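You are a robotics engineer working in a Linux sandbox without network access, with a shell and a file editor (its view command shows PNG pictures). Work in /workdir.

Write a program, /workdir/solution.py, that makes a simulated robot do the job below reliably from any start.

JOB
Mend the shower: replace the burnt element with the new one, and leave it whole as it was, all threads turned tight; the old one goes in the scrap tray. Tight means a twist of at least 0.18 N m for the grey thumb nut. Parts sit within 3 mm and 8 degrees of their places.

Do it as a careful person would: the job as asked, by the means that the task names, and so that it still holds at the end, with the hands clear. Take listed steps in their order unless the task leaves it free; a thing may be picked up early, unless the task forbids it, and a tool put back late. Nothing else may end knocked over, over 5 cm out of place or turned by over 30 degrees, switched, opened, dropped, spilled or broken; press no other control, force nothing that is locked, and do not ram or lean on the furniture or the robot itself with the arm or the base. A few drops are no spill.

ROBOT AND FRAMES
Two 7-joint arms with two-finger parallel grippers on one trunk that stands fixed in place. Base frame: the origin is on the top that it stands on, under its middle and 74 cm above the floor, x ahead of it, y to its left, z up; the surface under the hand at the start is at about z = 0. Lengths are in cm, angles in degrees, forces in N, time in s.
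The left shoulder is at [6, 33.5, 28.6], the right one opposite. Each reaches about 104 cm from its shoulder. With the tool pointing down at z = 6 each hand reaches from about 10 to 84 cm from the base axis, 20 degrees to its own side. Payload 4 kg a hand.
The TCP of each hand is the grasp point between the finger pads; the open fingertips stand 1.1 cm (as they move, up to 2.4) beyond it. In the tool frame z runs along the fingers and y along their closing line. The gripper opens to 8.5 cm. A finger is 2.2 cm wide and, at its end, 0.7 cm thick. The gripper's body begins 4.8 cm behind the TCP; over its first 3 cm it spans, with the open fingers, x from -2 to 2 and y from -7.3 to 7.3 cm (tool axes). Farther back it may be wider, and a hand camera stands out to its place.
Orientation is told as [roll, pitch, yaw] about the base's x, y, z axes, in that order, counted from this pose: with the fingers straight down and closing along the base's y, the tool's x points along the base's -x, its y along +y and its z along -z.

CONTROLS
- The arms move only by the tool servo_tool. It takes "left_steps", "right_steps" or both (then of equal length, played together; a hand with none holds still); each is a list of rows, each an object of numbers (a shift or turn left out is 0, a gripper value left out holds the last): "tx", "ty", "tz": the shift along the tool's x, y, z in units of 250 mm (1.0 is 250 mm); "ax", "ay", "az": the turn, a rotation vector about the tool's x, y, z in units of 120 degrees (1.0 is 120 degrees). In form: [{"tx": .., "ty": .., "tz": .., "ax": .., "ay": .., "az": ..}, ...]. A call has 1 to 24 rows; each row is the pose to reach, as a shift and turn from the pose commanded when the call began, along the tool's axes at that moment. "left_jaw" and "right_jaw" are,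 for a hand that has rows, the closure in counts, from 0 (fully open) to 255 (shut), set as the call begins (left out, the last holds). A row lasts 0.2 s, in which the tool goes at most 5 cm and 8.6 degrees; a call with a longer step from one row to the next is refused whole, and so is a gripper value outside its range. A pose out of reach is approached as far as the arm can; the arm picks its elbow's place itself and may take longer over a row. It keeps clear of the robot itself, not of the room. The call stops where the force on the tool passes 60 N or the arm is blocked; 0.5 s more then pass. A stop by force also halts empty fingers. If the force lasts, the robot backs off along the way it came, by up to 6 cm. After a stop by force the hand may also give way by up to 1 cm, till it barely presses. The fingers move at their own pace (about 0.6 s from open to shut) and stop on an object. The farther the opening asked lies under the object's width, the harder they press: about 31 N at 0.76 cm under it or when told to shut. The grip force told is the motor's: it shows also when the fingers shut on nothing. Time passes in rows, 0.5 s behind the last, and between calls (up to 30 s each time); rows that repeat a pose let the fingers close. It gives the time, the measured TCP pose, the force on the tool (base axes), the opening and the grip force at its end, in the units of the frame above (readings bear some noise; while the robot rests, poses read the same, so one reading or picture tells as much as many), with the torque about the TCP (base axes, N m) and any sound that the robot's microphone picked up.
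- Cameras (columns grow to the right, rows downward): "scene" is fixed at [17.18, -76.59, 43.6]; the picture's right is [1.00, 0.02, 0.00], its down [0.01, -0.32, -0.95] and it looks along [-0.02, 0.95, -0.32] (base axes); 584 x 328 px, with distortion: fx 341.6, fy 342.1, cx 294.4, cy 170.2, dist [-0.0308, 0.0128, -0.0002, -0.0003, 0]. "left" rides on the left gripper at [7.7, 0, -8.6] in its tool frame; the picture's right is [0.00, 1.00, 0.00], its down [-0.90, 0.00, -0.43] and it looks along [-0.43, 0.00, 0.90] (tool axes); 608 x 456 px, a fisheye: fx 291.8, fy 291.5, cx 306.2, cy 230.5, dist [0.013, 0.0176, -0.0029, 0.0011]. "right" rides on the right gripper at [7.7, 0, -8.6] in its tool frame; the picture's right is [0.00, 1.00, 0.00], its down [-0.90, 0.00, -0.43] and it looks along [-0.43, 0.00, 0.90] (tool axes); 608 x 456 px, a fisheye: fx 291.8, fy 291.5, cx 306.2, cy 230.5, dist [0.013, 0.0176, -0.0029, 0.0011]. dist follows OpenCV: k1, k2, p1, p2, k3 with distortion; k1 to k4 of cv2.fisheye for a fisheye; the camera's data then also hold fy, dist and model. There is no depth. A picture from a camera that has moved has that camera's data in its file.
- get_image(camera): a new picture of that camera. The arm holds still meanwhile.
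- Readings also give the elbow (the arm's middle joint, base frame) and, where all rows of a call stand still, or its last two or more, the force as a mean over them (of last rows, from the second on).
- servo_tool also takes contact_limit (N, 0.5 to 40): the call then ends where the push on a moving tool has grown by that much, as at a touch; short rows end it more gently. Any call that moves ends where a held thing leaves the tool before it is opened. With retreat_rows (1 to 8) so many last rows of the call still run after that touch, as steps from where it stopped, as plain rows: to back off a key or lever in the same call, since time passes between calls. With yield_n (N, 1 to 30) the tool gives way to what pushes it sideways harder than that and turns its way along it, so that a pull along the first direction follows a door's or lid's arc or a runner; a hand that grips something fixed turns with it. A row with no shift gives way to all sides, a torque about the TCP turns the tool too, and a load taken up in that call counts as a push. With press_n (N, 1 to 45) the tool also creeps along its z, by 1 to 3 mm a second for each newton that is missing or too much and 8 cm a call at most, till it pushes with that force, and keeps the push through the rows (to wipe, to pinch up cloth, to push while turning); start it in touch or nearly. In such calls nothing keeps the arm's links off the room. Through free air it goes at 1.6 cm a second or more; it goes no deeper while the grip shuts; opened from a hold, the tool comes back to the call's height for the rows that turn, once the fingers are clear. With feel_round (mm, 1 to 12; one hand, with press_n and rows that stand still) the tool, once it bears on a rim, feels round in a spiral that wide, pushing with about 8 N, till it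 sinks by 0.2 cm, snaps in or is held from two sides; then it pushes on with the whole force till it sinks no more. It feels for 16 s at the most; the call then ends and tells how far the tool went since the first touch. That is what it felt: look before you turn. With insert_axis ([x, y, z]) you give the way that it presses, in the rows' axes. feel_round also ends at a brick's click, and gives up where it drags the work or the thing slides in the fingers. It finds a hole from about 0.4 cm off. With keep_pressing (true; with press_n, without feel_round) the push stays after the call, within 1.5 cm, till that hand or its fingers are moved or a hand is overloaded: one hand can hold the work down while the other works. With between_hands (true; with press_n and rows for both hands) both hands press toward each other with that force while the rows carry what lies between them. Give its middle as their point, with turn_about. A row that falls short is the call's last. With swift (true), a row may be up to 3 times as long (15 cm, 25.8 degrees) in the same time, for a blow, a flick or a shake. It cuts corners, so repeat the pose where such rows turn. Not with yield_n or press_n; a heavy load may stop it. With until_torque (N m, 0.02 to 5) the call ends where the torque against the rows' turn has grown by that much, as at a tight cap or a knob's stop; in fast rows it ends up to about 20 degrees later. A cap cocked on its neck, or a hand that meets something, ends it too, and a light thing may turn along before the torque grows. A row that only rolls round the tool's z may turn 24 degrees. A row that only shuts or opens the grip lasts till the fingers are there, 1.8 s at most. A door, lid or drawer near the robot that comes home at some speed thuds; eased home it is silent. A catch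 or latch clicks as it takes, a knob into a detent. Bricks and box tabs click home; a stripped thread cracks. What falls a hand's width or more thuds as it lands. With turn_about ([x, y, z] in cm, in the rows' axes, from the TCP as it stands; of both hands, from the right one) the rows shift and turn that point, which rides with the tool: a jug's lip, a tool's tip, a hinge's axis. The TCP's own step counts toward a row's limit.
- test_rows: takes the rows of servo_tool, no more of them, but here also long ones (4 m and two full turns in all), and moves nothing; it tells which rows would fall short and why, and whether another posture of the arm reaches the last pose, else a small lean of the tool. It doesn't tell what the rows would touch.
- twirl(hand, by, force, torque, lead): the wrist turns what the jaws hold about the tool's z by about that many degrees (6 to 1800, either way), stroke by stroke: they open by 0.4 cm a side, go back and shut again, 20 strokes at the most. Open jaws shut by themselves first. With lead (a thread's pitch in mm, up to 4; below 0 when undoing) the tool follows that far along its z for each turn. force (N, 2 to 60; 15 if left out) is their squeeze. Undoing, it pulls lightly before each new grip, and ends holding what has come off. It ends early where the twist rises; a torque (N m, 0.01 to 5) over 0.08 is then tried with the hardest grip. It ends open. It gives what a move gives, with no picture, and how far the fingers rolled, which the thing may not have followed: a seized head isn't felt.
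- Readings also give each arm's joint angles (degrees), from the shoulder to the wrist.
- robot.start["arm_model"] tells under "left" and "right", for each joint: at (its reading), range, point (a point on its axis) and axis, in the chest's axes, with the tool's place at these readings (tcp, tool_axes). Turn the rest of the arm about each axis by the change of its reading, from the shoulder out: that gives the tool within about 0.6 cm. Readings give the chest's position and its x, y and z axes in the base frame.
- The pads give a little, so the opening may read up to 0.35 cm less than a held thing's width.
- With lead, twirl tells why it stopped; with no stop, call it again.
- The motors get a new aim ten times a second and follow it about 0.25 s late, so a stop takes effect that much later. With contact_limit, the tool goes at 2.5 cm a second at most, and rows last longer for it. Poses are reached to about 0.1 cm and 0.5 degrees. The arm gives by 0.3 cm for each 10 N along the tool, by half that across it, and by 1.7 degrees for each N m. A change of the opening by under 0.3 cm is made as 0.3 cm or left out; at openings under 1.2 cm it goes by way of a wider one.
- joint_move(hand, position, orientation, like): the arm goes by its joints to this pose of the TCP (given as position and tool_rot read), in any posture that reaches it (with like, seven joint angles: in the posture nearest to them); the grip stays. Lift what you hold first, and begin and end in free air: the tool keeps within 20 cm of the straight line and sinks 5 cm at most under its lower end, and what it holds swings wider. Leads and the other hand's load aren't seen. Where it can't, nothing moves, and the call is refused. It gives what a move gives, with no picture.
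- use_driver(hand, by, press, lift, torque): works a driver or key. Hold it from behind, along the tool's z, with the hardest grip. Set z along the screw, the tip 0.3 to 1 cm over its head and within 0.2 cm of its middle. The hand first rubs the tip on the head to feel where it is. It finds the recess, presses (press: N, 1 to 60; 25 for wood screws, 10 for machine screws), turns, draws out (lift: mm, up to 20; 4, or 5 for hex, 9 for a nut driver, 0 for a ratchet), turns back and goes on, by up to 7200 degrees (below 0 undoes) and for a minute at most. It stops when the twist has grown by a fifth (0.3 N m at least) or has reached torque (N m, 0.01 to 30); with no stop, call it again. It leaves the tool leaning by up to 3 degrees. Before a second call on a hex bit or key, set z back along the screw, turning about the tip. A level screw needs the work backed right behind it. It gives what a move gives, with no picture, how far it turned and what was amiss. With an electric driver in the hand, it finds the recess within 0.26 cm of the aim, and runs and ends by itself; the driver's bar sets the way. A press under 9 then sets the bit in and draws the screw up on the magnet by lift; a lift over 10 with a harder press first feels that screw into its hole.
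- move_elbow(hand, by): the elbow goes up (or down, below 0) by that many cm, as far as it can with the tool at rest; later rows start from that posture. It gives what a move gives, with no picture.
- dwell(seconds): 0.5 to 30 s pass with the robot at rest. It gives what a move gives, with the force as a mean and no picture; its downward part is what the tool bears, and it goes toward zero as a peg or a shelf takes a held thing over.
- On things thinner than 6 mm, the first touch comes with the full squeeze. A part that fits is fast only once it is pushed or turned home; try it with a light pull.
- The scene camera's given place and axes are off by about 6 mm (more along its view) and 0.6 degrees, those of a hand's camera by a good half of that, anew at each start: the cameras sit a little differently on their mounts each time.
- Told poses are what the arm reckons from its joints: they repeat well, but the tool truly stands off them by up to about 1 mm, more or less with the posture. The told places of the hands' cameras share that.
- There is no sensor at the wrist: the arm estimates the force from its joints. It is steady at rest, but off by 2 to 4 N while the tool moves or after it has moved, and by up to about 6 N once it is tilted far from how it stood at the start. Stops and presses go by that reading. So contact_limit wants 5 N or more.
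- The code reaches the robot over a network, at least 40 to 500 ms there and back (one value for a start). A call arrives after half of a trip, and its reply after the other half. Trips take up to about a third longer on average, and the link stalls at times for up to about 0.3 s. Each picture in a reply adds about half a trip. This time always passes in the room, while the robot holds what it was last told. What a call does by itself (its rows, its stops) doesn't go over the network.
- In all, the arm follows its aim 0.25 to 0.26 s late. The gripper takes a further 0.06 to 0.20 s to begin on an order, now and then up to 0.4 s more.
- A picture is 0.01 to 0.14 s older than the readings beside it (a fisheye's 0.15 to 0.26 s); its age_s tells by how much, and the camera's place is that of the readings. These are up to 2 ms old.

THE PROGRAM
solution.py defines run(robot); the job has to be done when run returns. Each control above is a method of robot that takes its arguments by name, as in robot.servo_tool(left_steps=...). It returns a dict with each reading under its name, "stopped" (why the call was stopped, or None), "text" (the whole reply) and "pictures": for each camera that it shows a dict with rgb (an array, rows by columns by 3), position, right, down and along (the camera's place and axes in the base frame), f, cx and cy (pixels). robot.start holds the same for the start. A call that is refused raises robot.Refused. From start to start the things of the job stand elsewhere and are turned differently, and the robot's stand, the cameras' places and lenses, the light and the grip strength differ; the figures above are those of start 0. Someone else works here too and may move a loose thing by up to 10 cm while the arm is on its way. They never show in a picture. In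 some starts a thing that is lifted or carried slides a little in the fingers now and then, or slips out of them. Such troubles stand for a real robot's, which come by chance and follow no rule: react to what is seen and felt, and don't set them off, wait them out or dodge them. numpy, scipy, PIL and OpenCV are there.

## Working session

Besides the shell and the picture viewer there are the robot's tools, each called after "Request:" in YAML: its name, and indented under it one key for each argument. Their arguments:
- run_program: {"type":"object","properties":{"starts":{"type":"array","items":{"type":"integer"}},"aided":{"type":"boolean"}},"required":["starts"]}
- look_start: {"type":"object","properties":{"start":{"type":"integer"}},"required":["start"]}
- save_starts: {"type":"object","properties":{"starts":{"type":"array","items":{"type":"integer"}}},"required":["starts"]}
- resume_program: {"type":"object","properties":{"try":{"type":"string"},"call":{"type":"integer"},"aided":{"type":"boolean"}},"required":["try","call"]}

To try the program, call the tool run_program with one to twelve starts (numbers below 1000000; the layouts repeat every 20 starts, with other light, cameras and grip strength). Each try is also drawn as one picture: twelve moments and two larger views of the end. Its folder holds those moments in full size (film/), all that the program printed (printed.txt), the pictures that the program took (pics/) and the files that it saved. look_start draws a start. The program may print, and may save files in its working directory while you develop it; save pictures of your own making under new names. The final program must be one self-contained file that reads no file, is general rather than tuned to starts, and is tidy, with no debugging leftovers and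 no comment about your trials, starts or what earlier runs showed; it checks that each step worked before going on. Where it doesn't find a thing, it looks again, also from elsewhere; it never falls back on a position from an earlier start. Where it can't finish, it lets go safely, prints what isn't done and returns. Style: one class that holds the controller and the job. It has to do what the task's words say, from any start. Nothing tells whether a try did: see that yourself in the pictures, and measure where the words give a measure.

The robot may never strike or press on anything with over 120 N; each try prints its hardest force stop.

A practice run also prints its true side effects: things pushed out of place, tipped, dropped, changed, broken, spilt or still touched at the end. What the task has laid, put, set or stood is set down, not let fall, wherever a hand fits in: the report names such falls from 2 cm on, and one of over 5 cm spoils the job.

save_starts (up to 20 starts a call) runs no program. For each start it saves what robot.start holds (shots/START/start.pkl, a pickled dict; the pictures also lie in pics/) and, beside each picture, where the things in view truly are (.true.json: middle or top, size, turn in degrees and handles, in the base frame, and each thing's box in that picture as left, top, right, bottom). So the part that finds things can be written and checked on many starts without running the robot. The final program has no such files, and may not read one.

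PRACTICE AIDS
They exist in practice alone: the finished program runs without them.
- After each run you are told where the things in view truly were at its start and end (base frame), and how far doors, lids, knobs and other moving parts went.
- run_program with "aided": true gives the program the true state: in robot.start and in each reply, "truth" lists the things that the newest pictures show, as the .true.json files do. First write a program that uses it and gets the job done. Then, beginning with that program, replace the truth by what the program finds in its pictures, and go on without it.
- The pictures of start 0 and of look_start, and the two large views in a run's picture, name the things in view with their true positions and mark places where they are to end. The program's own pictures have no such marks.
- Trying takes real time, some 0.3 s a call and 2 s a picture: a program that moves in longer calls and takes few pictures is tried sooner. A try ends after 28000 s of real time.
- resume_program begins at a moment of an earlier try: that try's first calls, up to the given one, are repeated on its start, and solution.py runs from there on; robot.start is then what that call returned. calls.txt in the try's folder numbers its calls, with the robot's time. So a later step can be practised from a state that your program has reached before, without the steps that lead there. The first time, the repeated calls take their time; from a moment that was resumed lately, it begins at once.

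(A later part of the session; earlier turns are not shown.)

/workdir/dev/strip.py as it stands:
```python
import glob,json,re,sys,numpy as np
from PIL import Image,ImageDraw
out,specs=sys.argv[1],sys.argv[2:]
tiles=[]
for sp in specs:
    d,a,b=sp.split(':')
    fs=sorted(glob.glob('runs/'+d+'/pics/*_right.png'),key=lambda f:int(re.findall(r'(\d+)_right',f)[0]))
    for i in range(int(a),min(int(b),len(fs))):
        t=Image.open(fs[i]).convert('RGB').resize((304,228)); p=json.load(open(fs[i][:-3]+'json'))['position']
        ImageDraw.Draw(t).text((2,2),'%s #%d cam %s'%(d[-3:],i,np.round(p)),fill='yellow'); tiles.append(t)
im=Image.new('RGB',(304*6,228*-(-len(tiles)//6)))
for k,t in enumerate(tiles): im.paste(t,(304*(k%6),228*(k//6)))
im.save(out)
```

View /workdir/check_2.png

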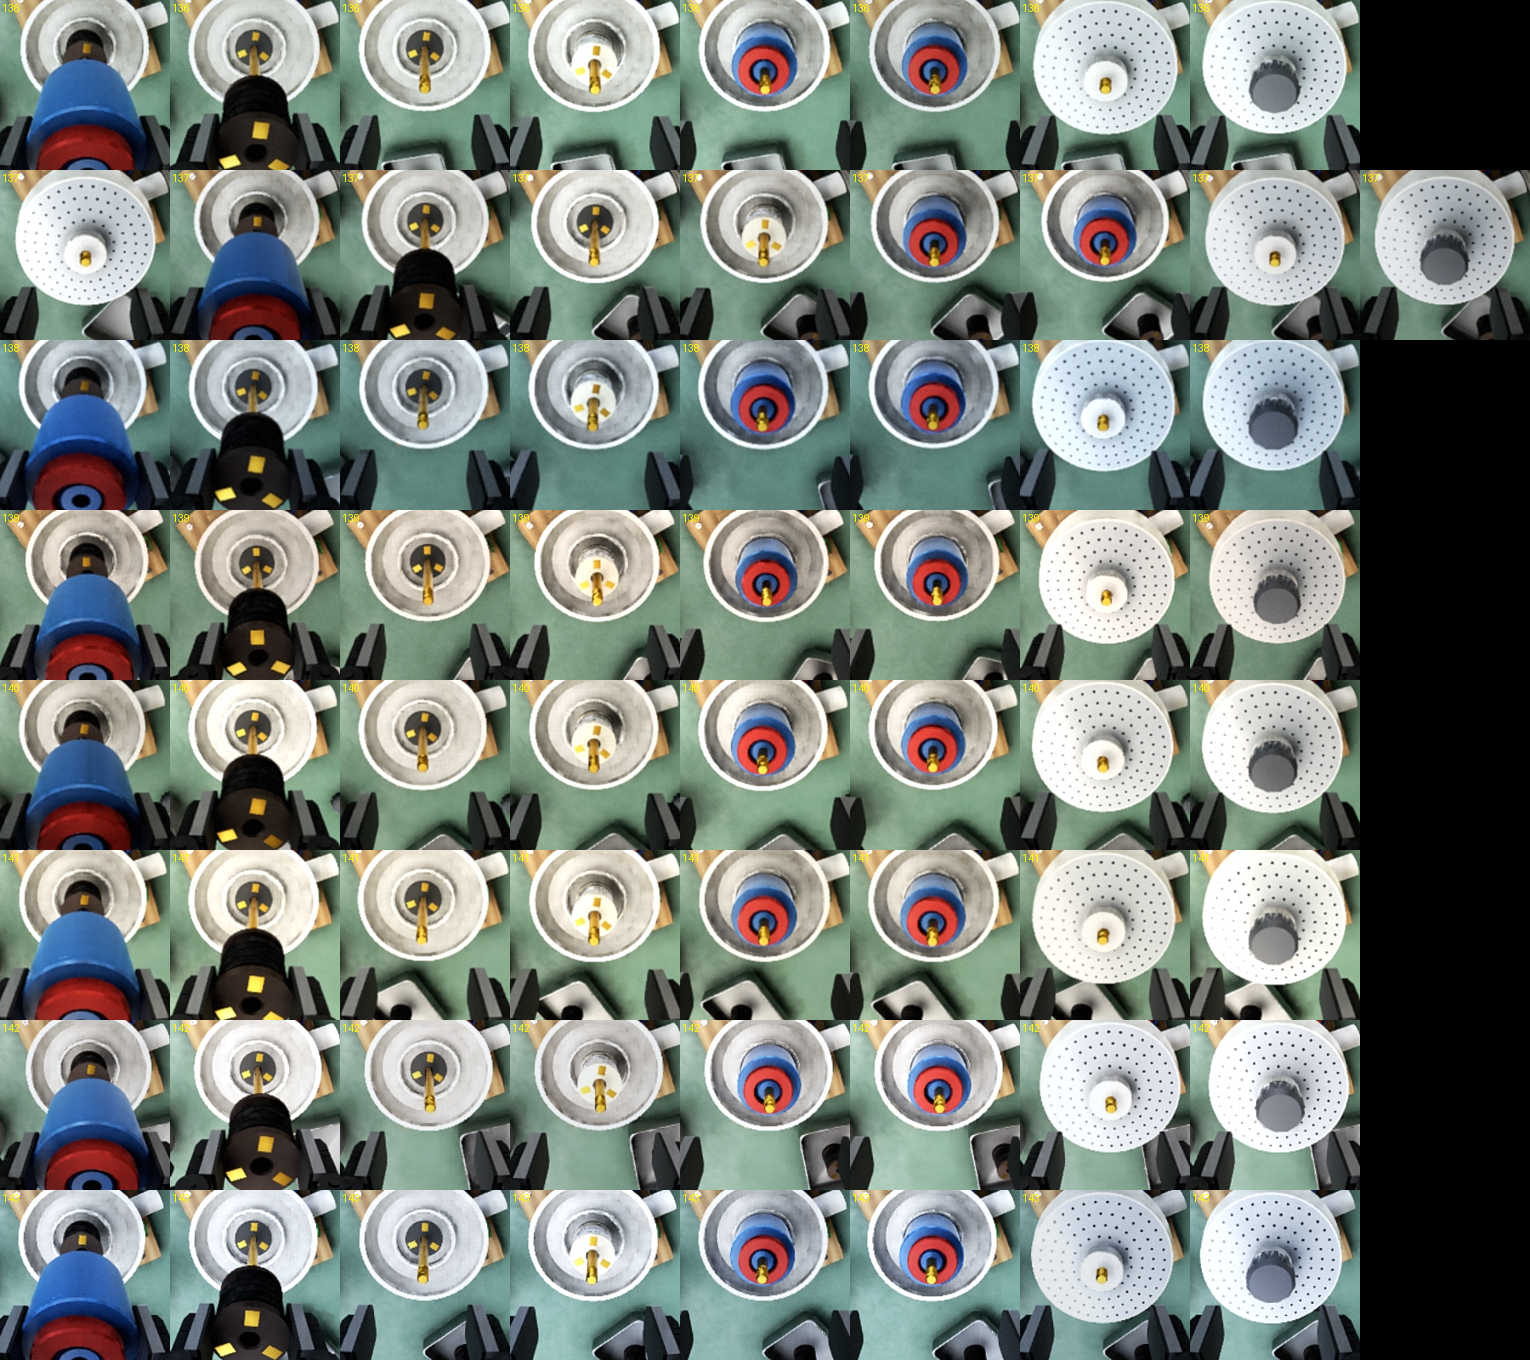

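```bash
cd /workdir && python3 dev/strip.py extra_b.png 033_start136:55:70 033_start139:52:63; grep -n -i -E "truth|open\(|pickle|debug|start [0-9]" solution.py; grep -n "print(" solution.py; wc -l solution.py
```

```text
1141:            print('The shower is mended.')
1143:            print('Stopped, as %s. Not done: %s.' % (error, '; '.join(name for name, _ in steps)))
1147:            print('The hand is not clear, as %s.' % error)
1151 solution.py
```

View /workdir/extra_b.png

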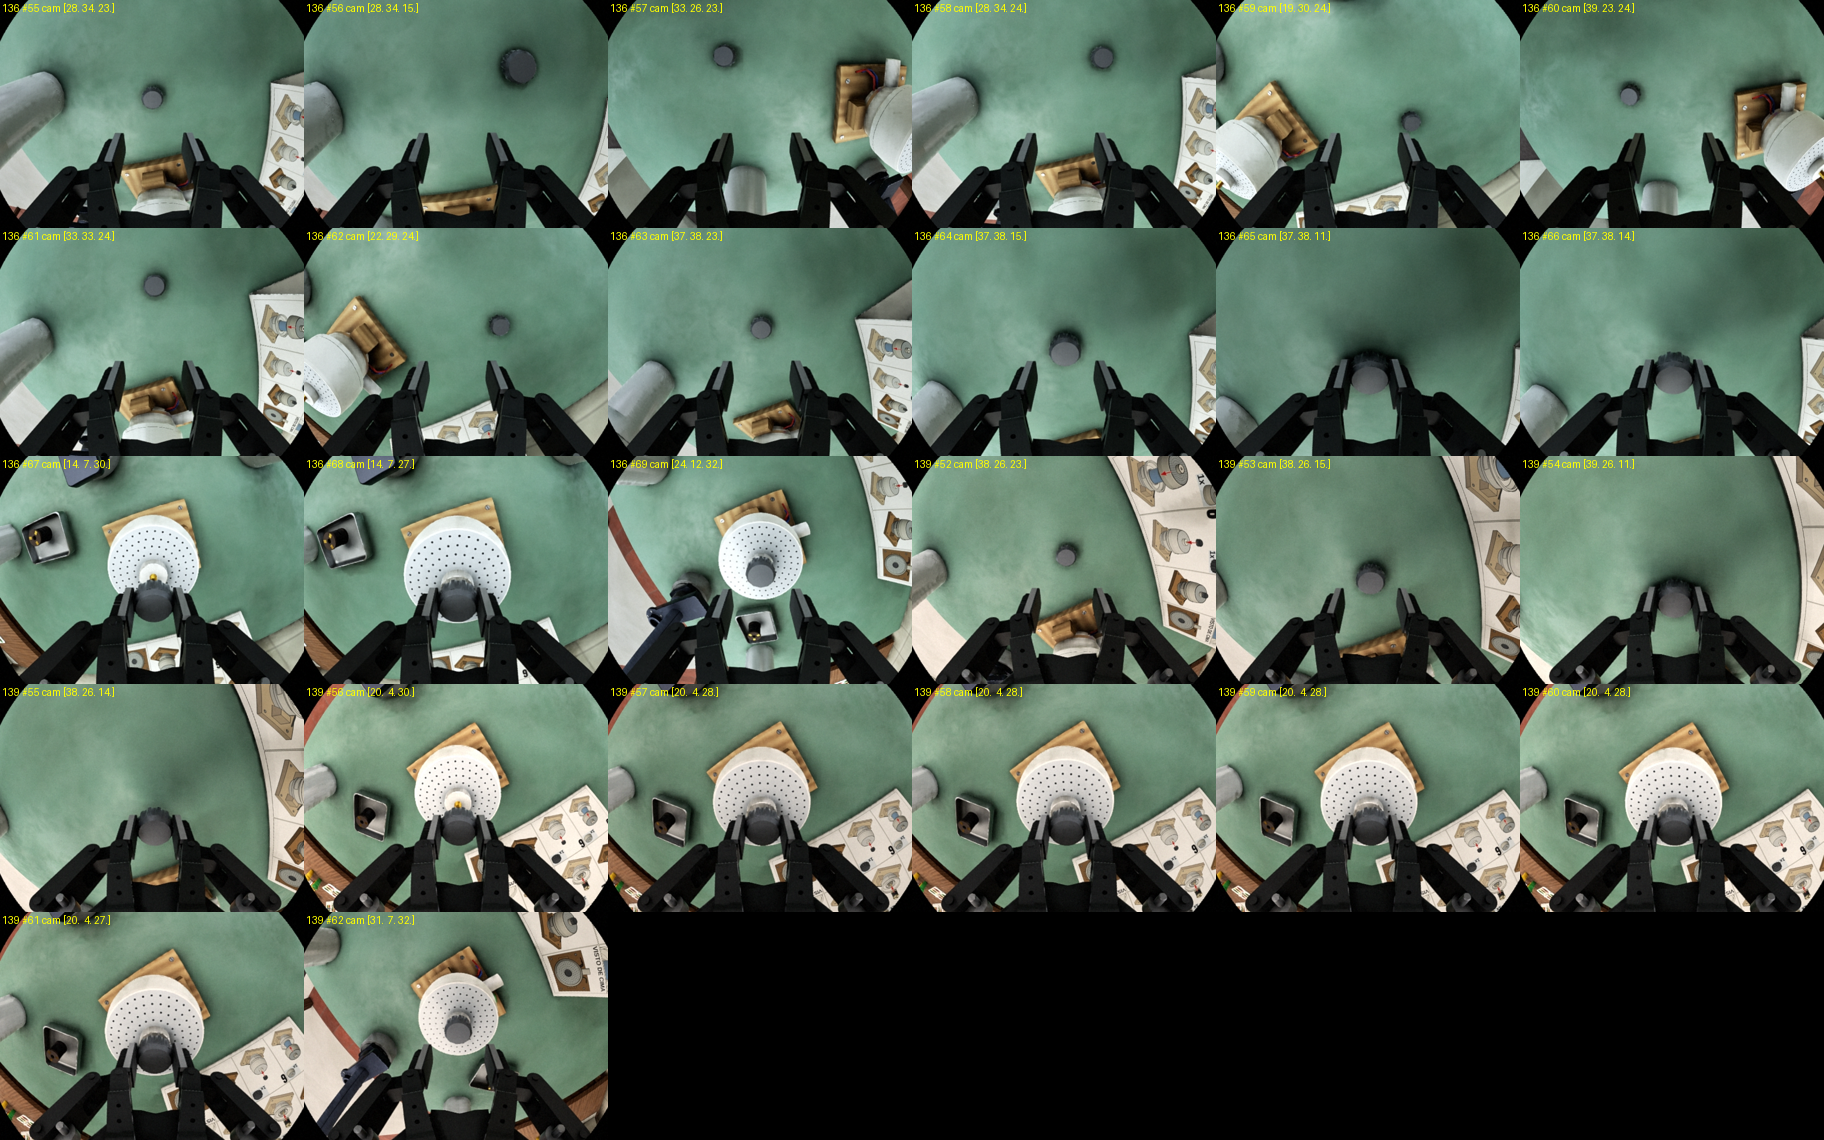

